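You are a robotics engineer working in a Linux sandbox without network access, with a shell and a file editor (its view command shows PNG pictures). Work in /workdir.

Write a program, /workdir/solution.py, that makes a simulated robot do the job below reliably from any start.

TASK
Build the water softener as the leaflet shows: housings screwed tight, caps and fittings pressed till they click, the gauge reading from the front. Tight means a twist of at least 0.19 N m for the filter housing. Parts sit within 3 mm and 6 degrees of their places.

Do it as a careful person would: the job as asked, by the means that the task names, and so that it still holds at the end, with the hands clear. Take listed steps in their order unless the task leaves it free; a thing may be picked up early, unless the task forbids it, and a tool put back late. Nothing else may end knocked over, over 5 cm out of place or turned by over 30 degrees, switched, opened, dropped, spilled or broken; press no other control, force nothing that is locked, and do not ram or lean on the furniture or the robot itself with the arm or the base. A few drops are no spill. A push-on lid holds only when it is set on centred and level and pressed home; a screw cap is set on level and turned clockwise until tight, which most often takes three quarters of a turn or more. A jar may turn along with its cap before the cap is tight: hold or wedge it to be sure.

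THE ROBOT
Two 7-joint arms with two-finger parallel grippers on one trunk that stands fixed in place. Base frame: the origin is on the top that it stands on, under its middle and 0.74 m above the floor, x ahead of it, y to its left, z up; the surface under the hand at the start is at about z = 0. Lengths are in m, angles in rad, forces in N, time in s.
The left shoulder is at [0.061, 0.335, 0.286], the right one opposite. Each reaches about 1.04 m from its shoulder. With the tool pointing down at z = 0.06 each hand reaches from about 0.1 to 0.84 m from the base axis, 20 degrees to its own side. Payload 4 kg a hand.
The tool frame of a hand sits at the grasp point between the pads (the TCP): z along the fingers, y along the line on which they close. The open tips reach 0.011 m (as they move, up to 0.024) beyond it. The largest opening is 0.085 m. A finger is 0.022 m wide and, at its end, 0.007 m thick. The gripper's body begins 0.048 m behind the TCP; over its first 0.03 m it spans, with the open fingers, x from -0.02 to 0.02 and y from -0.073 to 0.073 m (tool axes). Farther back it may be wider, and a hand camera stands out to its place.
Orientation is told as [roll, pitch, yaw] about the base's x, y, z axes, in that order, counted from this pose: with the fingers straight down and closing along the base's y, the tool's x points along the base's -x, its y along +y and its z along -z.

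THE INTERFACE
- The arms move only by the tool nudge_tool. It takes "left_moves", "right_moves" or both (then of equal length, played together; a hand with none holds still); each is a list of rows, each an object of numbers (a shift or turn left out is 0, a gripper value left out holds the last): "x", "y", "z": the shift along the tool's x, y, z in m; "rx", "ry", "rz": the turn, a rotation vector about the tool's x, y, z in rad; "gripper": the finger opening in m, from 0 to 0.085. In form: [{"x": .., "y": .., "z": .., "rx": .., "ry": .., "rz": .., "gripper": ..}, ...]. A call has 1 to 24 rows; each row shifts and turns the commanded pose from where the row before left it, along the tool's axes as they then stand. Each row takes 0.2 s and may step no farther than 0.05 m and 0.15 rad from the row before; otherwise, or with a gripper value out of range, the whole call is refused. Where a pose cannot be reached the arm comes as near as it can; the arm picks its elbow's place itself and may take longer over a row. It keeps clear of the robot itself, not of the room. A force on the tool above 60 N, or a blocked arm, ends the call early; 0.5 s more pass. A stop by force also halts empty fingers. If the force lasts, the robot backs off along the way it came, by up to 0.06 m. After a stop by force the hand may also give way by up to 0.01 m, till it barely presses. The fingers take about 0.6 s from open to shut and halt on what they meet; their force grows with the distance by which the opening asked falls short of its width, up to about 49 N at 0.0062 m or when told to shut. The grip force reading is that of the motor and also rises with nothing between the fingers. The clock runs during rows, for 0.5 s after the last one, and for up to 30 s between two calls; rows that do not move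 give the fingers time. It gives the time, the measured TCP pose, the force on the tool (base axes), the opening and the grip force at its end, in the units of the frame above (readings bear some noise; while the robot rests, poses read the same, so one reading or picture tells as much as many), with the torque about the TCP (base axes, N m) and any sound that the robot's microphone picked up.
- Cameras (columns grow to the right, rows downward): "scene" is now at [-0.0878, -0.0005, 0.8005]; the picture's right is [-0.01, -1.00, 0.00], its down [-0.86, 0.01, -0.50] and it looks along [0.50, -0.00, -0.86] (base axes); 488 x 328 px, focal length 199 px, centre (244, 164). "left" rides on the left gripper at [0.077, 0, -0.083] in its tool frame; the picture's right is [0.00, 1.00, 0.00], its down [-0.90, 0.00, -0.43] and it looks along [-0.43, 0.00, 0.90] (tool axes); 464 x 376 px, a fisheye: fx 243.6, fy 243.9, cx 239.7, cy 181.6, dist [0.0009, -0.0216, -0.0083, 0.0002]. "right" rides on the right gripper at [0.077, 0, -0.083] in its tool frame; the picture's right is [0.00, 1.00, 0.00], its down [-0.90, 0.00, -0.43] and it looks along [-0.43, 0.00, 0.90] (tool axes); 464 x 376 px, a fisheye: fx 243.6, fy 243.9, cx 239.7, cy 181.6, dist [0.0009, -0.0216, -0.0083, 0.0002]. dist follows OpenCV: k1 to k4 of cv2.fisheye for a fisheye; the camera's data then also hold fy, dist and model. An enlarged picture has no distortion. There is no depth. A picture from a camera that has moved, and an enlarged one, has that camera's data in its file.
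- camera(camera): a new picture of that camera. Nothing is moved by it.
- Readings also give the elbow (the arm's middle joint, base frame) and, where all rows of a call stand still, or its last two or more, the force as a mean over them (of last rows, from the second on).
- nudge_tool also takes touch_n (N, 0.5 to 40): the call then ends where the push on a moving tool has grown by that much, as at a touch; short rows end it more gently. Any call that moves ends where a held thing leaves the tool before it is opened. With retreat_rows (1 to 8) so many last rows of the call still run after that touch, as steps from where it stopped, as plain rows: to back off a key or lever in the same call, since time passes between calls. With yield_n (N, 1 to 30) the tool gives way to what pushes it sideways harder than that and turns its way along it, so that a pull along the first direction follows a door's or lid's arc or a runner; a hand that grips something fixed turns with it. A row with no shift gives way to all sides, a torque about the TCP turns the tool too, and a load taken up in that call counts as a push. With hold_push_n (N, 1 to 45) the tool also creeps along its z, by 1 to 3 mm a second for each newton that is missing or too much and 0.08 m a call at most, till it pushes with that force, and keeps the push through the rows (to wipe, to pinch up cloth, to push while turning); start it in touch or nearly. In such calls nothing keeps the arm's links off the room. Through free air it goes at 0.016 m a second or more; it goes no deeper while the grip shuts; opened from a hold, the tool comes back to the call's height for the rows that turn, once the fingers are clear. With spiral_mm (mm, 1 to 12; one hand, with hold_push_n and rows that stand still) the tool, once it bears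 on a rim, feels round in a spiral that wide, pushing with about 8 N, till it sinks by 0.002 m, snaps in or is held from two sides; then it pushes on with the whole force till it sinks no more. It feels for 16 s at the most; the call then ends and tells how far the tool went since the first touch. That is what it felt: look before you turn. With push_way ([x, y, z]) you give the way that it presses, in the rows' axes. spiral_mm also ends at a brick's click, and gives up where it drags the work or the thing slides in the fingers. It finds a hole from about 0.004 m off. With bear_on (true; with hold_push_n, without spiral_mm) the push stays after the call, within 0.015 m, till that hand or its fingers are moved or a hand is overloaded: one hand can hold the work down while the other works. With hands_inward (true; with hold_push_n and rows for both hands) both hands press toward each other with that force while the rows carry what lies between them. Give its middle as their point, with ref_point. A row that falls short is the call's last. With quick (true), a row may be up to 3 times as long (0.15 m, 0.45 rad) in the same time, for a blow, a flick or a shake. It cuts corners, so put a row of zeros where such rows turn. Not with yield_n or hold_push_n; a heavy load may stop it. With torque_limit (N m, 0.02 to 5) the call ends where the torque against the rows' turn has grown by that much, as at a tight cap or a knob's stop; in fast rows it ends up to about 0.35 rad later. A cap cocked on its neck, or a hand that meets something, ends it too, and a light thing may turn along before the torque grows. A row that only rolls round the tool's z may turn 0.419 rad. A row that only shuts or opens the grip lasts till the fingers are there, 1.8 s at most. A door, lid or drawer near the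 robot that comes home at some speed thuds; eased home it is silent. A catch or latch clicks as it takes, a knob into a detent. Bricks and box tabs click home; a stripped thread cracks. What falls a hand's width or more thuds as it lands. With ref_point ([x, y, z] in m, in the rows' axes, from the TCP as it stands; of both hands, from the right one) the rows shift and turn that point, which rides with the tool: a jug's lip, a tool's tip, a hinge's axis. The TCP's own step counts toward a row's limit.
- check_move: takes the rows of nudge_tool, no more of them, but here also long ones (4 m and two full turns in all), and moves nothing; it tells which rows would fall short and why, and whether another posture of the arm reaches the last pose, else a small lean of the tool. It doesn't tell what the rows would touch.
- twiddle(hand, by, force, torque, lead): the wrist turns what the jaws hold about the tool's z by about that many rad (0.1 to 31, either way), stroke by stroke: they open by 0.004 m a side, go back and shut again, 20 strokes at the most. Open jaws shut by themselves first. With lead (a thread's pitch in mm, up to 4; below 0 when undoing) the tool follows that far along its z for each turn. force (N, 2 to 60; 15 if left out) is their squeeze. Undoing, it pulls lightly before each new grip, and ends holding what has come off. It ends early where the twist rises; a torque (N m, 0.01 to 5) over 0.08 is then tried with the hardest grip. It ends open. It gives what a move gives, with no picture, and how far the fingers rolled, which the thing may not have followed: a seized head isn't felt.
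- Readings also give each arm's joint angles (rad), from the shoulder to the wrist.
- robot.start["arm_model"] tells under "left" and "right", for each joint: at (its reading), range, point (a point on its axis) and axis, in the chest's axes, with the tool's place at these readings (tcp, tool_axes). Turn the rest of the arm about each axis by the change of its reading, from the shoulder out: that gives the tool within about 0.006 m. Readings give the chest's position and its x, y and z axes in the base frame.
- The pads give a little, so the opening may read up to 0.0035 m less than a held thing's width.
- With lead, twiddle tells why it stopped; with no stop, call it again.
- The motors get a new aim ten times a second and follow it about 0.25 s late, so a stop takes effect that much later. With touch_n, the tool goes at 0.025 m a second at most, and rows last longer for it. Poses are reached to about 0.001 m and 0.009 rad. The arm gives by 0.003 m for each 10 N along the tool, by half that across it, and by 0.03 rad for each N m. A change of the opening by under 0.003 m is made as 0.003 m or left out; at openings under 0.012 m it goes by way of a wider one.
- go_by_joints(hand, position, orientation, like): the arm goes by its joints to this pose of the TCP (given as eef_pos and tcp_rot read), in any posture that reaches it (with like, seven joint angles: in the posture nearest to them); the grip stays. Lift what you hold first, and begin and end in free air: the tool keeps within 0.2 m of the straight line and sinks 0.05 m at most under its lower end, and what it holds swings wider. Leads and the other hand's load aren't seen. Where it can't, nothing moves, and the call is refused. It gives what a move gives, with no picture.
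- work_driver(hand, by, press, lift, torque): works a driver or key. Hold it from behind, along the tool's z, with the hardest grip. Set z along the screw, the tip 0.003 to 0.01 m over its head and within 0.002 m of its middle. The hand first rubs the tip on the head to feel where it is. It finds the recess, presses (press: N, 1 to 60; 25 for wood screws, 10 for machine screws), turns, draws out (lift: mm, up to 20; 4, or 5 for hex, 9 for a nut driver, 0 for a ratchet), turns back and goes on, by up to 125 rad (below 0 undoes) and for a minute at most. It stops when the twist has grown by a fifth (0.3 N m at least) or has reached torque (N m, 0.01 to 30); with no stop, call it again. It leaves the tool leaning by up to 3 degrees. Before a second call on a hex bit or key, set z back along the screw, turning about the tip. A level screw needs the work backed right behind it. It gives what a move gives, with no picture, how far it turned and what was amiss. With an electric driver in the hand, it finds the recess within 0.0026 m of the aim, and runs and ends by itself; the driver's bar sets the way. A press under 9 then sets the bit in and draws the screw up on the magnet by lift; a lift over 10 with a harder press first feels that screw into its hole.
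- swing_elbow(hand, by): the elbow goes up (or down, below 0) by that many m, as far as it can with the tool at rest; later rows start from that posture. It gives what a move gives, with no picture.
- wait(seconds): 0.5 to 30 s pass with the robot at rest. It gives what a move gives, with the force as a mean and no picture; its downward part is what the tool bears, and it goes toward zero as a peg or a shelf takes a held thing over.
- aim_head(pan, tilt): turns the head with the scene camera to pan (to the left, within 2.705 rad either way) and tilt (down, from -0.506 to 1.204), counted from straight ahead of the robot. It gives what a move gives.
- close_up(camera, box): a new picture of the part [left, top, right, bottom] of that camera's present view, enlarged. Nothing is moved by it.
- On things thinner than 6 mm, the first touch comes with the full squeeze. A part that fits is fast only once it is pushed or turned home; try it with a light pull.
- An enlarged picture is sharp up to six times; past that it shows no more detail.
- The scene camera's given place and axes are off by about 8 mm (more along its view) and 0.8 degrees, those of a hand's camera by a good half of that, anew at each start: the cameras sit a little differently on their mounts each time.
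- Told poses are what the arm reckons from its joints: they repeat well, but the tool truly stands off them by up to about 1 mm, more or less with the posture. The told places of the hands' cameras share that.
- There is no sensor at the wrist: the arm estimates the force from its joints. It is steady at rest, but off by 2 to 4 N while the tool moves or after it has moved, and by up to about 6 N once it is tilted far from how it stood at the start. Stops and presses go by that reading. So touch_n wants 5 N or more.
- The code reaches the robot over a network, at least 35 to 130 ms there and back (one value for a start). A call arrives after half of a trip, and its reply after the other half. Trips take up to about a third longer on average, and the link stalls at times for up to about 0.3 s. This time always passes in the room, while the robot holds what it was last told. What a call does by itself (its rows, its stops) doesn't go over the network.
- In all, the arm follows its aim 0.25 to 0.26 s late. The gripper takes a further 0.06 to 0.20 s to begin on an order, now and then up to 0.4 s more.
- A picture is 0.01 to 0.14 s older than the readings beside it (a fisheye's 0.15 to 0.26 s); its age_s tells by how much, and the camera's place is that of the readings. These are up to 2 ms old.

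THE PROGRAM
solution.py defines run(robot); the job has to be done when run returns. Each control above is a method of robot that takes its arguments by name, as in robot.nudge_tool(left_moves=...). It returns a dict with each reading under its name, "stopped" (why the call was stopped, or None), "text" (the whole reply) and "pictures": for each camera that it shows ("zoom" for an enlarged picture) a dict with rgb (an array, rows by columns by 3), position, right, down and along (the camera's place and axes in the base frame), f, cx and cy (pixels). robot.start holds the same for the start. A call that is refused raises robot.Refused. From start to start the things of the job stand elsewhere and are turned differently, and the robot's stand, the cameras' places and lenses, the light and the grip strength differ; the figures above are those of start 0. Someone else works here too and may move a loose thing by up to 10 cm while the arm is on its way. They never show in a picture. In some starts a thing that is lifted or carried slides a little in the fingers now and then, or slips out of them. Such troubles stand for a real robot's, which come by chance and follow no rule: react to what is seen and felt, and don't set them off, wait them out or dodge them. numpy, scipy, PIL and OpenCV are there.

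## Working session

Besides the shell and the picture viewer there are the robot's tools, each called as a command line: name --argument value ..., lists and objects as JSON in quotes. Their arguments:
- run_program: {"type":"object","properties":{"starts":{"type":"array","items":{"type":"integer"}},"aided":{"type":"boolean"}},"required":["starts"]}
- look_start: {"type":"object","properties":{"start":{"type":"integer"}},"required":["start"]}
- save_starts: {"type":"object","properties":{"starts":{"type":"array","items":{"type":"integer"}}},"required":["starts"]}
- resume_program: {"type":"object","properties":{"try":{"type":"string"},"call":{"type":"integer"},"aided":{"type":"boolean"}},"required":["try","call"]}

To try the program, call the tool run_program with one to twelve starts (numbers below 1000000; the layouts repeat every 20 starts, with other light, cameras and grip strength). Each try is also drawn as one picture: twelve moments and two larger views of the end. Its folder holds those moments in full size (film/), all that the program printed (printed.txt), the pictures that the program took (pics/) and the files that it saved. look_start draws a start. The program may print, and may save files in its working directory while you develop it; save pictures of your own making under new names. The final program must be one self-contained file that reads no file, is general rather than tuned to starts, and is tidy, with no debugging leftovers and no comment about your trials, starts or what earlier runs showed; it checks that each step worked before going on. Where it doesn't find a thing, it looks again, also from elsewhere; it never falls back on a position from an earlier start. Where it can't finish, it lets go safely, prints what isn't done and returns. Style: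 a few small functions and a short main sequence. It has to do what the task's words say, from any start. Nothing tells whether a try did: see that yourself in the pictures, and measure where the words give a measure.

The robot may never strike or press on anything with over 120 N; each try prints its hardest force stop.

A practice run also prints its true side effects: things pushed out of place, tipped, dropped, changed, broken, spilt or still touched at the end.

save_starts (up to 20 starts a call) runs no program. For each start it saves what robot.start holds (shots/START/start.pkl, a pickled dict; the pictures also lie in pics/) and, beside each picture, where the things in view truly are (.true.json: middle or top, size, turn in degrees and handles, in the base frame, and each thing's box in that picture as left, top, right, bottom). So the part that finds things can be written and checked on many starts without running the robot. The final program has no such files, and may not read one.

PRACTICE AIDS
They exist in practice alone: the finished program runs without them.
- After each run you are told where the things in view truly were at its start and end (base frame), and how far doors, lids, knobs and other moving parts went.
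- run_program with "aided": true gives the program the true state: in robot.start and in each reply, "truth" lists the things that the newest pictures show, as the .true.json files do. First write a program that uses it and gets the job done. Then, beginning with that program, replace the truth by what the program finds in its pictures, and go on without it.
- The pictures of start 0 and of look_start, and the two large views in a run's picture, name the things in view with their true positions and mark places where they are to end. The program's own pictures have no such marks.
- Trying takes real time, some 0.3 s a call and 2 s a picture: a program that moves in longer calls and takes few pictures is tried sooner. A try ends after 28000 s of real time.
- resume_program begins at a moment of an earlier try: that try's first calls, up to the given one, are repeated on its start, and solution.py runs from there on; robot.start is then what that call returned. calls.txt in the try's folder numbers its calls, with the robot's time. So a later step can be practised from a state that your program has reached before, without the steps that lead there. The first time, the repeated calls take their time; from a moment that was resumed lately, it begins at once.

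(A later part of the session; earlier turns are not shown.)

```bash
cd /workdir && ls && wc -l src/*.py && cat build.sh && cat src/a_head.py src/b_arm.py
```

```text
__pycache__
build.sh
kin0.py
lib0.py
mont.py
pics
runs
shots
solution.py
src
start0
tmp
vis0.py
  144 src/a_head.py
  142 src/b_arm.py
  246 src/c_plan.py
  228 src/d_see.py
  175 src/e_find.py
  308 src/f_work.py
   27 src/x_probe.py
   55 src/x_survey.py
   82 src/z_dev.py
 1407 total
#!/bin/sh
cd /workdir; cat src/a_head.py src/b_arm.py src/c_plan.py src/d_see.py src/e_find.py src/f_work.py $([ "$1" = final ] || echo src/z_dev.py) > solution.py; python -m pyflakes solution.py 2>/dev/null; python -m py_compile solution.py
"""Builds the water softener of the leaflet with two arms and their cameras.

Lengths are in metres. A part's frame stands in the middle of its foot, with z up its axis. The base's frame stands on
the table under its middle, with x to the right and y to the back as seen from its front.
"""
from collections import Counter, namedtuple
from dataclasses import dataclass
from itertools import product

import cv2
import numpy as np
from scipy.ndimage import map_coordinates
from scipy.optimize import least_squares
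from scipy.spatial import ConvexHull
from scipy.spatial.distance import cdist
from scipy.spatial.transform import Rotation


# A colour is log(red / green) + j log(green / blue), or for the greys the log of their brightness against the ground.
RED, ORANGE, YELLOW, BRASS, GREEN, BLUE = 1 + 0.07j, 0.6 + 0.6j, 0.17 + 0.8j, 0.2 + 0.55j, -0.55 + 0.45j, -0.38 - 0.52j
COLLAR, NEEDLE, WHITE, GREY, BLACK = 0.6 * BLUE, 0.6 * RED, 0.6, -0.35, -0.8


# An upright cylinder. Of one with a wall, which is the band round a clear tube, only the near side shows.
Drum = namedtuple("Drum", "bottom top radius x y wall", defaults=(0, 0, 0))


@dataclass(frozen=True)
class Kind:
    name: str
    body: tuple             # drums
    looks: tuple            # pairs of a colour (None: any) and the drum that shows it
    low: float              # height of the fingertips over the foot in a grasp
    squeeze: float          # how far the opening asked falls short of the width
    joint: str              # "rest", "click" or "screw"
    entry: float            # how far above its seat the foot first meets what it goes on
    sure: float             # the least match in an enlarged picture

    @property
    def radius(self):
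        return self.body[0].radius

    @property
    def height(self):
        return self.body[-1].top


def cartridge(name, colour):
    looks = (colour, Drum(0.0015, 0.0651, 0.0174)), (None, Drum(0.0665, 0.0735, 0.0058))
    return Kind(f"{name} cartridge", (Drum(0, 0.066, 0.0175), Drum(0.066, 0.073, 0.0058)), looks, 0.04, 0.007, "rest", 0.031, 0.5)


def nipple(name, colour):
    looks = (colour, Drum(0.0004, 0.0247, 0.0082)), (colour, Drum(0.0247, 0.0425, 0.0061))
    return Kind(f"{name} nipple", (Drum(0, 0.024, 0.0085), Drum(0.024, 0.043, 0.007)), looks, 0.015, 0.01, "click", 0.009, 0.35)


RING = Kind("sealing ring", (Drum(0, 0.009, 0.016),), ((RED, Drum(0.0006, 0.0087, 0.016)),), 0.0015, 0.004, "rest", 0.04, 0.55)
SEDIMENT, RESIN, CARBON = cartridge("sediment", WHITE), cartridge("resin", ORANGE), cartridge("carbon", BLACK)
CAP = Kind("cartridge cap", (Drum(0, 0.014, 0.012),), ((YELLOW, Drum(0.0006, 0.0124, 0.012)),), 0.004, 0.01, "click", 0.007, 0.55)
HOUSING = Kind("filter housing", (Drum(0, 0.111, 0.029),), ((COLLAR, Drum(0.002, 0.014, 0.029, wall=0.0015)),), 0.085, 0.007, "screw", 0.1, 0.45)
INLET, OUTLET = nipple("inlet", BLUE), nipple("outlet", GREEN)
KNOB = Kind("blending knob", (Drum(0, 0.02, 0.013),), ((BLACK, Drum(0.0006, 0.0187, 0.013)),), 0.006, 0.01, "click", 0.009, 0.6)
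GAUGE = Kind("pressure gauge", (Drum(0, 0.022, 0.016),), ((WHITE, Drum(0.0219, 0.022, 0.0136)),), 0.006, 0.01, "click", 0.009, 0.35)

BASE_HALF, BASE_TOP = np.array([0.138, 0.066]), 0.034
POSTS = [(x, 0.028) for x in (-0.09, 0, 0.09)]
FITTINGS = {INLET: (-0.115, -0.043, 0.0125), OUTLET: (0.115, -0.043, 0.0125),
            KNOB: (0.04, -0.043, 0.0035), GAUGE: (-0.04, -0.043, 0.0055)}       # x, y and radius of socket or pin
FITTING_TOP = 0.043
STEPS = ([(RING, (*post, 0.046)) for post in POSTS]
         + [(kind, (*post, 0.055)) for kind, post in zip((SEDIMENT, RESIN, CARBON), POSTS)]
         + [(CAP, (*post, 0.121)) for post in POSTS]
         + [(HOUSING, (*post, 0.035)) for post in POSTS]
         + [(kind, (x, y, BASE_TOP)) for kind, (x, y, _) in FITTINGS.items()])

BASE_CORNERS = np.array([(*(BASE_HALF * corner), BASE_TOP - 0.002) for corner in ((1, 1), (-1, 1), (-1, -1), (1, -1))])
FLOORS = (0, 0.004)         # the table and a tray

EAST, NORTH = np.eye(6)[:2]
DOWN = np.diag([-1.0, 1.0, -1.0])
HEADINGS, LYING = np.arange(24) * np.pi / 12, np.pi / 2
HOVER = 0.07
CAMERA = np.array([0.077, 0, -0.083])       # in the tool frame
ROBOT_PILLARS = np.array([(0, 0, 0.05, 0.09), (0.045, 0, 0.033, 0.09), (0, 0, 0.03, 0.9), (-0.08, 0, 0.06, 0.9),
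                          (0.06, 0.33, 0.058, 0.36), (0.06, -0.33, 0.058, 0.36)])      # x, y, radius, top
ROBOT_OUTLINE = np.array([(0.06, 0.35), (0.06, -0.35), (-0.15, 0.25), (-0.15, -0.25)])


class Trouble(Exception):
    """An attempt at a step has to be given up."""


class Blocked(Trouble):
    """A grasp did not work and should not be tried again."""


# ---------------------------------------------------------------- geometry

def frame(position=(0, 0, 0), axes=np.eye(3)):
    position, axes = np.asarray(position, float), np.asarray(axes, float)
    out = np.zeros(np.broadcast_shapes(position.shape[:-1], axes.shape[:-2]) + (4, 4))
    out[..., :3, :3], out[..., :3, 3], out[..., 3, 3] = axes, position, 1
    return out


def turn(axis, angle):
    vector = np.asarray(angle, float)[..., None] * (np.eye(3)["xyz".index(axis)] if isinstance(axis, str) else axis)
    return Rotation.from_rotvec(vector.reshape(-1, 3)).as_matrix().reshape(vector.shape[:-1] + (3, 3))


def spin(angle):
    return frame(axes=turn("z", angle))


def raised(pose, by):
    return frame((0, 0, by)) @ pose


def carry(pose, points):
    """The points, given in the frame of a pose (or of each of many), in the outer frame."""
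    return np.asarray(points) @ np.swapaxes(pose[..., :3, :3], -1, -2) + pose[..., None, :3, 3]


def gap(a, b):
    """Distance and angle between two poses."""
    return np.linalg.norm(a[:3, 3] - b[:3, 3]), Rotation.from_matrix(a[:3, :3].T @ b[:3, :3]).magnitude()


def fingertip(width):
    """How far the fingertips reach beyond the TCP at this opening."""
    return 0.024 - 0.0572 * (1 - np.sqrt(1 - ((width / 2 - 0.006) / 0.0572) ** 2))


def hand_spheres(width):
    """Fingers, gripper, camera and wrist as rows of x, y, z, radius in the tool frame."""
    tip, half = fingertip(width), width / 2
    side = [(x, half + y, tip - z, 0) for x in (-0.011, 0, 0.011) for y in (0, 0.008) for z in (0, 0.018)]
    side += [(0, half + 0.008, tip - 0.036, 0.014), (0, half + 0.017, tip - 0.053, 0.016), (0, 0.05, -0.068, 0.023),
             (0, 0.018, -0.085, 0.037), (0.078, 0.025, -0.1, 0.022), (0.055, 0.028, -0.165, 0.026)]
    middle = [(0.078, 0, -0.095, 0.022), (0.05, 0, -0.12, 0.025)] + [(0, 0, z, 0.046) for z in (-0.135, -0.19, -0.25, -0.31)]
    return np.vstack([side, np.array(side) * (1, -1, 1, 1), middle])


# ---------------------------------------------------------------- arms

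class Arm:
    """One arm: its kinematics, its last readings and its plain moves."""

    def __init__(self, robot, side):
        self.robot, self.side = robot, side
        model, chest = robot.start["arm_model"][side], np.array(robot.start["chest position"])
        self.at, self.limits = np.array(model["at"]), np.array(model["range"])
        self.pivots, self.axes = model["point"] + chest, [a / np.linalg.norm(a) for a in np.array(model["axis"])]
        self.tool = frame(model["tcp"] + chest, np.transpose(model["tool_axes"]))
        self.upright, pivots, axes = (x[0] for x in self.forward(np.zeros((1, 7))))
        self.shoulder = np.r_[pivots[0, :2], pivots[1, 2]]
        self.lengths = np.diff(np.r_[pivots[1::2, 2], self.upright[2, 3]])
        self.sense = np.round(axes[:, 1] + axes[:, 2])
        self.held = None                        # the thing in the hand and its pose in the tool frame
        self.clicked = False
        self.keep(robot.start)
        self.aim = self.pose                    # the commanded pose
        self.lens, self.mount = View(robot.start["pictures"][side]), np.eye(4)
        self.camera = np.linalg.inv(self.pose) @ self.lens.pose

    def keep(self, reply):
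        self.pose = frame(reply[f"{self.side}_eef_pos"], Rotation.from_euler("xyz", reply[f"{self.side}_tcp_rot"]).as_matrix() @ DOWN)
        self.joints, self.width = np.array(reply[f"{self.side}_joint angles"]), reply[f"{self.side}_gripper_width"]
        self.squeeze = reply[f"{self.side}_grip_force"]
        self.clicked |= "snap" in str(reply.get("heard"))
        if self.held and "left the tool" in str(reply.get("stopped")):
            self.aim = self.pose
            raise Trouble("it slipped out of the fingers")
        return reply

    def forward(self, joints):
        """Tool poses, joint pivots and joint axes of many postures."""
        link, pivots, axes = frame(np.zeros((len(joints), 3))), [], []
        for angle, pivot, axis in zip((joints - self.at).T, self.pivots, self.axes):
            pivots.append(link[:, :3, :3] @ pivot + link[:, :3, 3])
            axes.append(link[:, :3, :3] @ axis)
            rotation = turn(axis, angle)
            link = link @ frame(pivot - rotation @ pivot, rotation)
        return link @ self.tool, np.stack(pivots, 1), np.stack(axes, 1)

    def solve(self, poses):
        """Elbow-up postures for many poses, and each one's least room to a joint's end (below 0: out of reach)."""
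        upper, fore, hand = self.lengths
        x, y, z = (poses[:, :3, 3] - hand * poses[:, :3, 2] - self.shoulder).T
        elbow = np.arccos(np.clip((x * x + y * y + z * z - upper ** 2 - fore ** 2) / (2 * upper * fore), -1, 1))
        swing = np.arctan2(y, x)
        lift = np.arctan2(np.hypot(x, y), z) - np.arctan2(fore * np.sin(elbow), upper + fore * np.cos(elbow))
        m = (turn("z", swing) @ turn("y", lift + elbow)).transpose(0, 2, 1) @ poses[:, :3, :3] @ self.upright[:3, :3].T
        flip = np.where(m[:, 0, 2] < -abs(m[:, 1, 2]), -1, 1)
        wrist = (np.arctan2(flip * m[:, 1, 2], flip * m[:, 0, 2]), flip * np.arccos(np.clip(m[:, 2, 2], -1, 1)),
                 np.arctan2(flip * m[:, 2, 1], -flip * m[:, 2, 0]))
        joints = np.column_stack([swing, lift, 0 * x, elbow, *wrist]) * self.sense
        room = np.minimum(joints - self.limits[:, 0], self.limits[:, 1] - joints) - (0, 0, 0, 0, 0.1, 0, 0.15)
        return joints, np.minimum(room.min(1), elbow - 0.3)

    def body(self, joints, width, load=None):
        """Spheres that cover the hand, its load and the arm's links in many postures: middles and radii."""
        poses, pivots, _ = self.forward(joints)
        spheres = hand_spheres(width) if load is None else np.vstack([hand_spheres(width), load])
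        links = np.stack([pivots[:, 3] + t * (pivots[:, 5] - pivots[:, 3]) for t in (0, 0.25, 0.5, 0.75)]
                         + [(pivots[:, 3] * 2 + pivots[:, 1]) / 3], 1)
        return np.concatenate([carry(poses, spheres[:, :3]), links], 1), np.r_[spheres[:, 3], [0.052] * 5]

    def rows(self, goal, step, start=None):
        """The rows of a straight line from the commanded pose."""
        start = self.aim if start is None else start
        shift, twist = goal[:3, 3] - start[:3, 3], Rotation.from_matrix(start[:3, :3].T @ goal[:3, :3]).as_rotvec()
        count = int(max(np.linalg.norm(shift) / step, np.linalg.norm(twist) / 0.14)) + 1
        axes = start[:3, :3] @ turn(twist, np.arange(count) / count)
        return [dict(zip(("x", "y", "z", "rx", "ry", "rz"), np.r_[shift @ a, twist] / count)) for a in axes]

    def nudge(self, rows, **options):
        return self.keep(self.robot.nudge_tool(**{f"{self.side}_moves": rows}, **options))

    def slide(self, goal, step=0.04, rest=0, **options):
        """Goes straight to a pose and rests there for some rows; tells whether nothing stopped it."""
        rows = self.rows(goal, step) + [{}] * rest
        for first in range(0, len(rows), 24):
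            reply = self.nudge(rows[first:first + 24], **options)
            if reply["stopped"] or any("out of reach" in key for key in reply):
                self.aim = self.pose
                return False
        self.aim = goal
        return True

    def swing(self, goal, joints):
        """Goes to a pose by the joints; tells whether the robot found a way."""
        orientation = Rotation.from_matrix(goal[:3, :3] @ DOWN).as_euler("xyz")
        try:
            reply = self.keep(self.robot.go_by_joints(hand=self.side, position=goal[:3, 3].tolist(),
                                                      orientation=orientation.tolist(), like=joints.tolist()))
        except self.robot.Refused:
            return False
        self.aim = self.pose if reply["stopped"] else goal
        return not reply["stopped"]

    def rise(self, by):
        self.slide(raised(self.aim, by), 0.02)

    def lower(self, goal):
        """Goes slowly to a pose; tells whether it touched something first."""
        return not self.slide(goal, 0.0025, rest=1, touch_n=8)

    def grip(self, width):
        self.nudge([{"gripper": float(np.clip(width, 0, 0.085))}])

    def holds(self, width):
        return -0.0036 < self.width - width < 0.002 and self.squeeze > 6

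    def push(self, force, **options):
        """Presses straight down with this force and eases off again."""
        way = (-self.pose[2, :3]).tolist()
        self.nudge([{}] * 10, hold_push_n=min(force, 45), push_way=way, **options)
        if force > 45 and not self.clicked:
            self.nudge(self.rows(raised(self.aim, -0.012), 0.001), touch_n=force - 45)
        self.nudge([{}] * 6, hold_push_n=2, push_way=way)
        self.aim = self.pose

    def look(self, point=None, span=0):
        """The view of the hand's camera at rest: all of it, or enlarged to this span round a point."""
        self.keep(self.robot.wait(seconds=0.5))
        self.aim, self.lens.pose = self.pose, self.pose @ self.mount @ self.camera
        correction = self.pose @ self.mount @ np.linalg.inv(self.pose)
        if point is None:
            return View(self.robot.camera(camera=self.side)["pictures"][self.side], correction)
        half = np.clip(span / 2 * self.lens.picture["f"] / np.linalg.norm(point - self.lens.eye), 39, 150)
        middle = np.clip(self.lens.project(point), half, np.array(self.lens.logs.shape[1::-1]) - half)
        box = [int(side) for side in (*(middle - half), *(middle + half))]
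        return View(self.robot.close_up(camera=self.side, box=box)["pictures"]["zoom"], correction)

    def load(self):
        """Spheres that cover the held thing, in the tool frame."""
        if self.held is None:
            return None
        thing, pose = self.held
        ring = thing.kind.radius * np.column_stack([np.cos(HEADINGS[::3]), np.sin(HEADINGS[::3]), np.zeros(8)])
        points = np.vstack([ring + (0, 0, z) for z in np.linspace(0, thing.kind.height, 3)] + [np.zeros(3)])
        return np.column_stack([carry(pose, points), np.zeros(len(points))])
```

```bash
cd /workdir && cat src/c_plan.py
```

```text
# ---------------------------------------------------------------- the table and the plans made for it

@dataclass(eq=False)
class Thing:
    kind: Kind
    pose: np.ndarray
    seated: bool = False

    @property
    def pitch(self):
        """0 if it stands upright, a quarter turn if it lies, half a turn if it is upside down."""
        return LYING * np.round(np.arccos(np.clip(self.pose[2, 2], -1, 1)) / LYING)

    @property
    def middle(self):
        return carry(self.pose, [(0, 0, self.kind.height / 2)])[0]

    @property
    def place(self):
        """The point under its middle on which it rests."""
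        return self.middle - (0, 0, self.kind.radius if self.pitch == LYING else self.kind.height / 2)

    def pillars(self):
        """Upright cylinders that cover it, as rows of x, y, radius, top."""
        kind = self.kind
        if self.pitch == 0:
            return [(*self.pose[:2, 3], drum.radius, self.pose[2, 3] + drum.top) for drum in kind.body]
        axis = carry(self.pose, np.outer(np.linspace(0, kind.height, 5), (0, 0, 1)))
        return [(x, y, kind.radius, z + kind.radius * np.sin(self.pitch)) for x, y, z in axis]


def resting(kind, places, headings, pitch):
    """The poses of a part that rests on each of these places in each of these headings."""
    middles = np.reshape(places, (-1, 1, 3)) + (0, 0, kind.radius if pitch == LYING else kind.height / 2)
    return (frame(middles, turn("z", headings) @ turn("y", pitch)) @ frame((0, 0, -kind.height / 2))).reshape(-1, 4, 4)


class Table:
    """What is known to stand where."""

    def __init__(self):
        self.base, self.things = None, []
        self.spots = []         # flat places that parts were taken from
        self.glimpses = []      # places where the scene camera clearly showed a part

    def move_base(self, pose):
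        for thing in self.things:
            if thing.seated:
                thing.pose = pose @ np.linalg.inv(self.base) @ thing.pose
        self.base = pose

    def missing(self):
        return Counter(kind for kind, _ in STEPS) - Counter(thing.kind for thing in self.things)

    def places(self):
        return np.array([self.base[:3, 3], *self.spots, *self.glimpses, *(thing.place for thing in self.things)])

    def off_base(self, points):
        return (abs((points[..., :2] - self.base[:2, 3]) @ self.base[:2, :2]) - BASE_HALF).max(-1)

    def pillars(self, without):
        studs = [(*post, *size) for post in POSTS for size in ((0.0245, 0.046), (0.006, 0.086))]
        studs = np.array(studs + [(*fitting, FITTING_TOP) for fitting in FITTINGS.values()])
        studs[:, :2] = studs[:, :2] @ self.base[:2, :2].T + self.base[:2, 3]
        return np.array([*studs, *(pillar for thing in self.things if thing is not without for pillar in thing.pillars())])

    def room(self, points):
        """How far points stay inside the space taken to be free of the leaflet and the walls. It stands on the area
        that the robot and the parts span and widens a little upward."""
        places = self.places()[:, :2]
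        sides = ConvexHull(np.vstack([places, carry(self.base, BASE_CORNERS)[:, :2], ROBOT_OUTLINE])).equations
        outside = (points[..., :2] @ sides[:, :2].T + sides[:, 2]).max(-1)
        from_place = cdist(points.reshape(-1, 3)[:, :2], places).min(1).reshape(outside.shape)
        return np.minimum(0.55 * points[..., 2] - np.minimum(outside, from_place - 0.05), 0.15 - outside)

    def distance(self, points, without=None, robot=True):
        """How far points are from the nearest known thing."""
        pillars = np.vstack([self.pillars(without), ROBOT_PILLARS]) if robot else self.pillars(without)
        flat, height = points.reshape(-1, 3)[:, :2], points[..., 2]
        beside = (cdist(flat, pillars[:, :2]) - pillars[:, 2]).reshape(*height.shape, len(pillars))
        clear = np.maximum(beside, height[..., None] - pillars[:, 3]).min(-1)
        return np.minimum(clear, np.maximum(self.off_base(points), height - BASE_TOP))

    def clearance(self, points, radii, without=None, robot=True):
        """How far each sphere stays from everything."""
        return np.min([self.distance(points, without, robot), points[..., 2], self.room(points)], 0) - radii

    def admits(self, thing):
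        """Whether a thing could be where it seems to be without standing in another."""
        return self.distance(thing.middle[None], thing)[0] > 0.6 * min(thing.kind.radius, thing.kind.height / 2)


@dataclass
class Plan:
    cost: float
    arm: Arm
    width: float            # of the part between the fingers
    grasp: np.ndarray       # the tool's pose in the part's frame
    goal: np.ndarray        # the part's pose at the end
    final: bool = False     # the goal is its seat


def opening(width):
    return min(width + 0.014, 0.085)


def pinches(point, width, headings, centred=False):
    """Tool poses in these headings and in several leans whose fingertips reach down to a point."""
    poses = []
    for lean in np.arange(7) * 0.15:
        out = 0.011 * np.cos(lean) if centred else np.clip(0.0015 / max(np.tan(lean), 1e-6), 0.003, 0.011)
        axes = turn("y", lean) @ DOWN
        pose = frame((out, 0, 0) - axes @ (-0.011, 0, fingertip(width)), axes) @ spin([0, np.pi][:1 + (lean > 0)])
        poses.append((frame(point, turn("z", headings))[:, None] @ pose).reshape(-1, 4, 4))
    return np.concatenate(poses)


def grasps(thing):
    """The ways to hold a thing, by its sides or by its ends: each as its width and its tool poses."""
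    kind, across = thing.kind, 2 * thing.kind.radius
    if thing.pitch != LYING:
        return [(across, pinches(thing.place + (0, 0, kind.low), across, HEADINGS))]
    along = np.arctan2(thing.pose[1, 2], thing.pose[0, 2]) + HEADINGS[::12]
    flank = carry(thing.pose, [(0, 0, max(0.3 * kind.height, 0.0135))])[0] - (0, 0, min(kind.radius - 0.002, 0.011))
    ways = [(across, pinches(flank, across, along, True)), (kind.height, pinches(thing.middle, kind.height, along + np.pi / 2))]
    return [way for way in ways if way[0] < 0.075]


def rate(arm, table, poses, width, rise, without=None):
    """The cost of coming down to each pose from a height above it, and the posture up there."""
    low, low_room = arm.solve(poses)
    high, high_room = arm.solve(raised(poses, rise))
    room, lean = np.minimum(low_room, high_room), np.arccos(np.clip(-poses[:, 2, 2], -1, 1))
    cost = 8 * np.maximum(0.25 - room, 0) + 3 * np.maximum(abs(high - low).max(1) - 0.5, 0) + lean + 1.5 * lean ** 2 + 0.5 * (lean > 0.1)
    cost[room < 0.03] = np.inf
    for some in np.array_split(np.flatnonzero(room >= 0.03), 1 + len(poses) // 300):
        if len(some):
            points, radii = arm.body(low[some], width)
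            clear = table.clearance(points, radii, without)
            cost[some] += np.where(clear.min(1) > 0.0005, 0, np.inf) + (np.maximum(1 - clear[:, radii > 0] / 0.025, 0) ** 2).sum(1)
    return cost, high


def plan_move(arms, table, thing, goals, rise, shunned=()):
    """The cheapest arm and grasp that take a thing from where it is to one of the goal poses."""
    best = None
    for (rank, arm), (width, picks) in product(enumerate(arms), grasps(thing)):
        cost, pick_joints = rate(arm, table, picks, opening(width), HOVER, thing)
        detour = np.linalg.norm(thing.middle - arm.shoulder) - np.linalg.norm(thing.middle - arms[1 - rank].shoulder)
        cost += 0.6 * abs(pick_joints - arm.joints).max(1) + 2.5 * rank + 25 * max(detour - 0.05, 0)
        for pose in shunned:
            alike = np.sum(picks[:, :3, :3] * pose[:3, :3], axis=1)
            cost += 8 * (1.0 * (abs(alike[:, 1]) > 0.9) + (alike.min(1) > 0.93)) * (np.linalg.norm(thing.middle - pose[:3, 3]) < 0.06)
        chosen = [i for i in np.argsort(cost)[:max(2000 // len(goals), 12)] if np.isfinite(cost[i])]
        if not chosen:
            continue
        holds = np.linalg.inv(thing.pose) @ picks[chosen]
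        place_cost, place_joints = rate(arm, table, (goals @ holds[:, None]).reshape(-1, 4, 4), opening(width), rise, thing)
        way = abs(place_joints.reshape(len(chosen), -1, 7) - pick_joints[chosen, None]).max(2)
        total = cost[chosen, None] + place_cost.reshape(way.shape) + 0.8 * way
        i, j = np.unravel_index(total.argmin(), total.shape)
        if total[i, j] < (best.cost if best else np.inf):
            best = Plan(total[i, j], arm, width, holds[i], goals[j])
    return best


def routes(arm, goal):
    """Ever higher ways to a pose, each as its stops and their postures: directly, or by way of the line's middle."""
    for level in np.arange(min(arm.aim[2, 3], goal[2, 3]), 0.42, 0.02):
        start, end = (raised(pose, max(level - pose[2, 3], 0)) for pose in (arm.aim, goal))
        joints, room = arm.solve(np.array([start, end]))
        if level <= arm.aim[2, 3]:
            joints[0], room[0] = arm.joints, 1
        if room.min() > 0:
            yield [start, end], joints
            middle = frame((start[:3, 3] + end[:3, 3]) / 2, arm.forward(joints.mean(0)[None])[0][0, :3, :3])
            between, room = arm.solve(middle[None])
            if room > 0:
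                yield [start, middle, end], np.vstack([joints[0], between, joints[1]])


def travel(arm, table, goal):
    """Takes the hand to a pose, as low over the table as clears everything on the way."""
    best = -0.03, None, None
    for stops, joints in routes(arm, goal):
        way = np.linspace(joints[:-1], joints[1:], 24).reshape(-1, 7)
        clear = table.clearance(*arm.body(way, arm.width, arm.load()), arm.held and arm.held[0], False).min()
        if clear > best[0] + 0.002:
            best = clear, stops, joints
        if clear > 0.014:
            break
    _, stops, joints = best
    if stops is None:
        raise Trouble("there is no free way for the hand")
    if stops[0][2, 3] > arm.aim[2, 3] + 0.002:
        arm.slide(stops[0])
    for stop, posture in zip(stops[1:], joints[1:]):
        if not arm.swing(stop, posture):
            hops = np.linspace(arm.joints, posture, 5)[1:-1]
            if not (all(arm.swing(*hop) for hop in zip(arm.forward(hops)[0], hops)) and arm.swing(stop, posture)):
                raise Trouble("the arm did not get there")
    if stops[-1][2, 3] > goal[2, 3] + 0.002:
        arm.slide(goal)


def make_room(idle, busy, table, poses):
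    """Moves the idle arm aside if it stands in the way of the other one's poses."""
    stops = np.vstack([busy.joints, busy.solve(np.array(poses))[0]])
    swept = busy.body(np.concatenate([np.linspace(a, b, 6) for a, b in zip(stops, stops[1:])]), 0.06)

    def distance(joints, others, sizes):
        """As seen from above, so that the arms never cross."""
        others, sizes = others[:, sizes > 0.02, :2].reshape(-1, 2), np.tile(sizes[sizes > 0.02], len(others))
        points, radii = idle.body(joints, idle.width)
        return np.array([(cdist(p[radii > 0.01, :2], others) - sizes - radii[radii > 0.01, None]).min() for p in points])

    if distance(idle.joints[None], *swept)[0] > 0.06:
        return
    places = np.array([idle.shoulder * (1, 1, 0) + (reach * np.cos(a), reach * np.sin(a), 0.3) for a in HEADINGS for reach in (0.2, 0.28, 0.38, 0.5)])
    places = places[((places[:, 0] > 0.17) | (places[:, 1] / idle.shoulder[1] > 0.5)) & (table.room(places) > 0.05)]
    parks = frame(places[:, None], turn("z", HEADINGS[::4]) @ DOWN).reshape(-1, 4, 4)
    cost, joints = rate(idle, table, parks, idle.width, 0)
    free = np.isfinite(cost)
    cost[free] += 0.5 * abs(joints[free] - idle.joints).max(1) - 40 * np.minimum(distance(joints[free], *swept), 0.18)
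    standing = busy.body(busy.joints[None], busy.width)
    for i in np.argsort(cost)[:min(free.sum(), 60)]:
        cost[i] -= 100 - 100 * max(0.04 - distance(np.linspace(idle.joints, joints[i], 8)[2:], *standing).min(), 0)
    travel(idle, table, parks[cost.argmin()])


def go(arms, arm, table, *poses):
    """Takes an arm to the first of some poses, with the other one out of the way of them all."""
    arms.sort(key=lambda other: other is not arm)
    make_room(arms[1], arm, table, poses)
    travel(arm, table, poses[0])


def withdraw(arm, table):
    """Draws the hand from wherever it starts up and in, to the space over the work area."""
    pose = raised(arm.aim, max(0.3 - arm.aim[2, 3], 0))
    inward = (table.base[:3, 3] + arm.shoulder) / 2 - pose[:3, 3]
    poses = frame(pose[:3, 3] + np.outer(np.arange(8) / 10, inward * (1, 1, 0)), pose[:3, :3])
    clear = table.clearance(*arm.body(arm.solve(poses)[0], arm.width), robot=False).min(1)
    arm.slide(poses[np.minimum(clear, 0.04).argmax()])
```

```bash
cd /workdir && cat src/d_see.py
```

```text
# ---------------------------------------------------------------- seeing

class View:
    """A picture and the camera that took it."""

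    def __init__(self, picture, correction=np.eye(4)):
        self.picture, self.shades = picture, {}
        self.pose = correction @ frame(picture["position"], np.column_stack([picture[axis] for axis in ("right", "down", "along")]))
        self.logs = np.log(cv2.GaussianBlur(picture["rgb"].astype(np.float32), (0, 0), 0.7) + 10)

    @property
    def eye(self):
        return self.pose[:3, 3]

    def project(self, points):
        camera, local = self.picture, (points - self.eye) @ self.pose[:3, :3]
        flat = local[..., :2] / np.maximum(local[..., 2:], 1e-3)
        if camera.get("model") == "fisheye":
            off = np.linalg.norm(flat, axis=-1, keepdims=True) + 1e-9
            angle = np.arctan(off)
            flat = flat / off * angle * np.polyval([*camera["dist"][::-1], 1], angle ** 2)
        return flat * (camera["f"], camera.get("fy", camera["f"])) + (camera["cx"] - 0.5, camera["cy"] - 0.5)

    def shade(self, colour):
        """How much each pixel is of a colour: about 1 on it and 0 on grey. Without a colour: all three channels."""
        if colour is None:
            return self.logs / 0.3
        if colour not in self.shades:
            hue = (self.logs[..., 0] - self.logs[..., 1]) + 1j * (self.logs[..., 1] - self.logs[..., 2])
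            if isinstance(colour, complex):
                shade = np.maximum((hue / colour).real - 1.2 * abs((hue / colour).imag), 0)
            else:
                shade = (self.logs.mean(2) - 4.5) / colour - 2 * abs(hue)
            self.shades[colour] = shade.astype(np.float32)[..., None]
        return self.shades[colour]

    def sample(self, colour, pixels):
        """The shade at these pixels; not a number outside the picture."""
        shade, at = self.shade(colour), np.moveaxis(pixels[..., ::-1], -1, 0)
        return np.stack([map_coordinates(shade[..., i], at, order=1, cval=np.nan) for i in range(shade.shape[2])], -1)

    def contrast(self, colour, lines, band):
        """For each piece of some closed lines: how clearly the colour ends there, and its length in the picture."""
        pixels = self.project(lines)
        step = np.roll(pixels, -1, 1) - np.roll(pixels, 1, 1)
        length = np.linalg.norm(step, axis=-1) + 1e-9
        normal = step[..., ::-1] * (1, -1) / length[..., None]
        normal *= np.sign(np.sum(normal * (pixels - pixels.mean(1, keepdims=True)) * length[..., None], (1, 2)))[:, None, None]
        normal *= np.maximum(band * self.picture["f"] / np.linalg.norm(lines[:, :1] - self.eye, axis=-1), 1.5)[..., None]
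        shades = self.sample(colour, pixels + np.multiply.outer((-1.2, -0.5, 0.5, 1.2), normal))
        drop = (shades[0] + shades[1] - shades[2] - shades[3]) / 2
        return np.nan_to_num(np.tanh(2 * (np.linalg.norm(drop, axis=-1) / 2 if colour is None else drop[..., 0]))), length


def outline(drum, eyes):
    """The closed line round what is seen of a drum from each of these points."""
    x, y, z = (eyes - (drum.x, drum.y, 0)).T[..., None]
    facing, half = np.arctan2(y, x), np.arccos(np.minimum(drum.radius / np.hypot(x, y), 1))
    arc, flank = np.linspace(-1, 1, 21), np.linspace(1, 0, 8)[1:-1]
    upper = np.where((z > drum.top) & (not drum.wall), facing + np.pi + arc * (np.pi - half), facing - arc * half)
    lower = np.where((z < drum.bottom) & (not drum.wall), facing + np.pi - arc * (np.pi - half), facing + arc * half)
    angles = np.hstack([upper, facing - half + 0 * flank, lower, facing + half + 0 * flank])
    up = np.r_[1 + 0 * arc, flank, 0 * arc, flank[::-1]]
    radius, height = drum.radius - drum.wall * up, drum.bottom + (drum.top - drum.bottom) * up
    return np.stack([drum.x + radius * np.cos(angles), drum.y + radius * np.sin(angles), height + 0 * angles], -1)


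def polygon(corners, pieces):
    return np.linspace(corners, np.roll(corners, -1, 0), pieces, endpoint=False, axis=1).reshape(-1, 3)


BOSS = Drum(BASE_TOP, 0.046, 0.0245)
BASE_EDGE = [(WHITE, polygon(BASE_CORNERS, 12))]
BASE_BOSSES = [(GREY, BOSS._replace(x=x, y=y)) for x, y in POSTS]
BASE_MARKS = BASE_BOSSES + [(BRASS, Drum(BASE_TOP, FITTING_TOP, radius, x, y)) for x, y, radius in FITTINGS.values()]
TICK = polygon([(0.0085, -0.0005, 0), (0.0118, -0.0005, 0), (0.0118, 0.0005, 0), (0.0085, 0.0005, 0)], 2)
DIAL = ([(NEEDLE, polygon([(-0.0008, -0.0016, 0.022), (0.0009, -0.0027, 0.022), (-0.0082, -0.007, 0.022)], 5))]
        + [(BLACK, carry(frame((0, -0.0015, 0.022), turn("z", angle)), TICK)) for angle in np.radians(np.arange(-30, 211, 30))])


def match(views, looks, poses, band):
    """How well the pictures show something of these looks at each pose, from about 0 to 1."""
    total = 0
    for view in views:
        eyes, pieces = np.einsum("nij,ni->nj", poses[:, :3, :3], view.eye - poses[:, :3, 3]), []
        for colour, shape in looks:
            lines = outline(shape, eyes) if isinstance(shape, Drum) else shape
            pieces.append(view.contrast(colour, carry(poses, lines), band))
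        clear, length = np.concatenate(pieces, 2)
        total = total + np.sum(clear * length, 1) / (length.sum(1) + 8)
    return total / len(views)


def climb(views, looks, pose, moves, steps, pivot=(0, 0, 0)):
    """Betters a pose by ever smaller moves, each a shift and a turn about the pivot; gives it with its match."""
    moves = np.array(list(product((0, -1, 1), repeat=len(moves)))) @ np.array(moves, float)
    for step in steps:
        for _ in range(8):
            centre, rotations = carry(pose, [pivot])[0], Rotation.from_rotvec(step * moves[:, 3:]).as_matrix()
            trials = frame(centre + step * moves[:, :3] - rotations @ centre, rotations) @ pose
            scores = match(views, looks, trials, max(1.5 * step, 0.0006))
            pose = trials[scores.argmax()]
            if scores.argmax() == 0:
                break
    return pose, scores.max()


def peaks(scores, points, count, apart):
    """The indices of the best scores whose points lie apart."""
    scores, found = scores.copy(), []
    while len(found) < count and len(scores) and scores.max() > 0:
        found.append(scores.argmax())
        scores[np.linalg.norm(points - points[found[-1]], axis=1) < apart] = 0
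    return found


def places_in(view, spacing, height):
    """A grid of the table's places that a view shows at this height."""
    grid = np.mgrid[-0.15:1:spacing, -0.85:0.85:spacing, 0:1].reshape(3, -1).T
    return grid[np.isfinite(view.sample(WHITE, view.project(grid + (0, 0, height))))[:, 0]]


def fit_base(view, pose, steps):
    return climb([view], BASE_MARKS + BASE_EDGE, pose, [EAST, NORTH, (0, 0, 0, 0, 0, 9)], steps)


def find_base(view):
    """The likeliest pose of the base in a wide picture, and its match."""
    places = places_in(view, 0.007, BASE_TOP)
    bosses = places[peaks(match([view], [(GREY, BOSS)], frame(places), 0.006), places, 120, 0.015)]
    poses = (frame(bosses[:, None], turn("z", np.arange(72) * np.pi / 36)) @ frame((0, -POSTS[1][1], 0))).reshape(-1, 4, 4)
    scores = match([view], BASE_EDGE, poses, 0.008) + match([view], BASE_BOSSES, poses, 0.006)
    fits = [fit_base(view, pose, (0.004, 0.002)) for pose in poses[peaks(scores, poses[:, :3, 3], 4, 0.04)]]
    return max(fits, key=lambda fit: fit[1], default=(None, 0))


def calibrate(shots, base):
    """The camera's true place on the tool and the base's pose, from wide pictures of the base with their tool poses."""
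    sights = []
    for picture, tool in shots:
        view = View(picture)
        rough, _ = fit_base(view, base, (0.008, 0.004, 0.002, 0.001))
        for look in BASE_MARKS:
            pose, clear = climb([view], [look], rough, [EAST, NORTH], (0.002, 0.001, 0.0005, 0.00025, 0.00012))
            mark = np.array([(look[1].x, look[1].y, look[1].top)])
            if clear > 0.45:
                sights.append((view, view.pose, tool, mark, view.project(carry(pose, mark)), 1 if look[0] == BRASS else 0.5))

    def unpack(x):
        return frame(x[:3], Rotation.from_rotvec(x[3:6]).as_matrix()), base @ frame((*x[6:8], 0), turn("z", x[8]))

    def misses(x):
        mount, pose = unpack(x)
        for view, told, tool, mark, pixel, weight in sights:
            view.pose = tool @ mount @ np.linalg.inv(tool) @ told
            yield weight * (view.project(carry(pose, mark)) - pixel)[0]
        yield x[:6] / np.repeat((0.02, 0.04), 3)

    result = least_squares(lambda x: np.concatenate(list(misses(x))), np.zeros(9), loss="soft_l1", f_scale=0.3, x_scale=0.001)
    return *unpack(result.x), len(sights), np.percentile(abs(result.fun), 75)


def around(place, reach, spacing):
    """A grid of level places round one."""
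    side = np.arange(-(reach // spacing), reach // spacing + 1) * spacing
    return place + np.array([(x, y, 0) for x in side for y in side])


def settle(views, kind, pose, steps):
    """Betters the pose of a thing that rests on the table, at the height that it has."""
    turning = [(0, 0, 0, 0, 0, 2 / kind.height)] * int(Thing(kind, pose).pitch == LYING)
    return climb(views, kind.looks, pose, [EAST, NORTH] + turning, steps, (0, 0, kind.height / 2))


def locate(views, thing, reach):
    """The likeliest pose of a thing near its supposed one, standing or lying, and its match."""
    kind, spacing = thing.kind, min(thing.kind.radius / 3, 0.004)
    starts = [frame(around(np.zeros(3), reach, spacing)) @ thing.pose]
    if thing.pitch:
        starts.append(resting(kind, around(thing.place, reach, spacing), [0], 0))
    if kind is not GAUGE:
        places = around(thing.place, reach + kind.height / 4, 1.5 * spacing)
        starts += [resting(kind, places, headings, LYING) for headings in (HEADINGS[::4], HEADINGS[2::4])]
    starts = [poses[match(views, kind.looks, poses, 1.3 * spacing).argmax()] for poses in starts]
    starts += [pose @ frame((0, 0, kind.height), turn("x", np.pi)) for pose in starts if Thing(kind, pose).pitch == LYING]
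    fits = [settle(views, kind, pose, (0.002, 0.001, 0.0005)) for pose in starts]
    return fits[np.argmax([score + 0.03 * (i == 0) for i, (_, score) in enumerate(fits)])]


def read_dial(views, pose):
    """The gauge's pose by the marks on its dial, and their match."""
    poses = (frame(around(np.zeros(3), 0.0031, 0.001))[:, None] @ pose @ spin(np.arange(72) * np.pi / 36)).reshape(-1, 4, 4)
    start = poses[match(views, DIAL, poses, 0.001).argmax()]
    return climb(views, DIAL, start, [EAST, NORTH, (0, 0, 0, *(90 * pose[:3, 2]))], (0.0004, 0.0002, 0.0001))


def examine(views, thing, reach, trust=1):
    """The exact pose of a thing in enlarged pictures, or None. Several pictures also tell on what it stands.
    A thing that is expected there is taken on more trust."""
    kind, (pose, _) = thing.kind, locate(views, thing, reach)
    found = Thing(kind, pose)
    ray, height = views[0].eye - found.middle, found.place[2]
    fits = []
    for floor in [height] + [floor for floor in FLOORS if len(views) > 1 and 0.001 < abs(floor - height) < 0.01]:
        start = frame(ray / ray[2] * (floor - height)) @ pose
        fits.append(read_dial(views, start) if kind is GAUGE else settle(views, kind, start, (0.0005, 0.00025, 0.00012)))
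    pose, clear = fits[np.argmax([score + 0.01 * (i == 0) for i, (_, score) in enumerate(fits)])]
    return pose if clear * trust > kind.sure else None


def detect(view, kind, table):
    """The things of a kind that a wide picture may show and the table doesn't list, each with its match."""
    colour, drum = kind.looks[0]
    spacing = min(kind.radius / 2, 0.005)
    places = places_in(view, spacing, drum.top)
    places = places[cdist(places, table.places()).min(1) < 0.55]
    places[:, 2] = np.where(table.off_base(places) < 0, BASE_TOP, FLOORS[1])
    toward = (view.eye - places) * (1, 1, 0)
    fronts = places + (0, 0, (drum.top + drum.bottom) / 2) + 0.7 * drum.radius * toward / np.linalg.norm(toward, axis=1)[:, None]
    shown = cv2.dilate(view.shade(colour), np.ones((9, 9)) if drum.wall else None)
    places = places[map_coordinates(shown, view.project(fronts).T[::-1], order=0) > 0.4]
    places = places[np.linalg.norm(places - view.eye, axis=1) < 1.6 * view.eye[2]]
    places = places[table.distance(places + (0, 0, 0.004)) > 0.002]
    scores = np.concatenate([match([view], kind.looks[:1], frame(some), 1.2 * spacing) for some in np.array_split(places, 8)])
    fits = [locate([view], Thing(kind, frame(places[i])), spacing) for i in peaks(scores - 0.15, places, 6, 1.7 * kind.radius)]
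    return [(Thing(kind, pose), clear) for pose, clear in fits]
```

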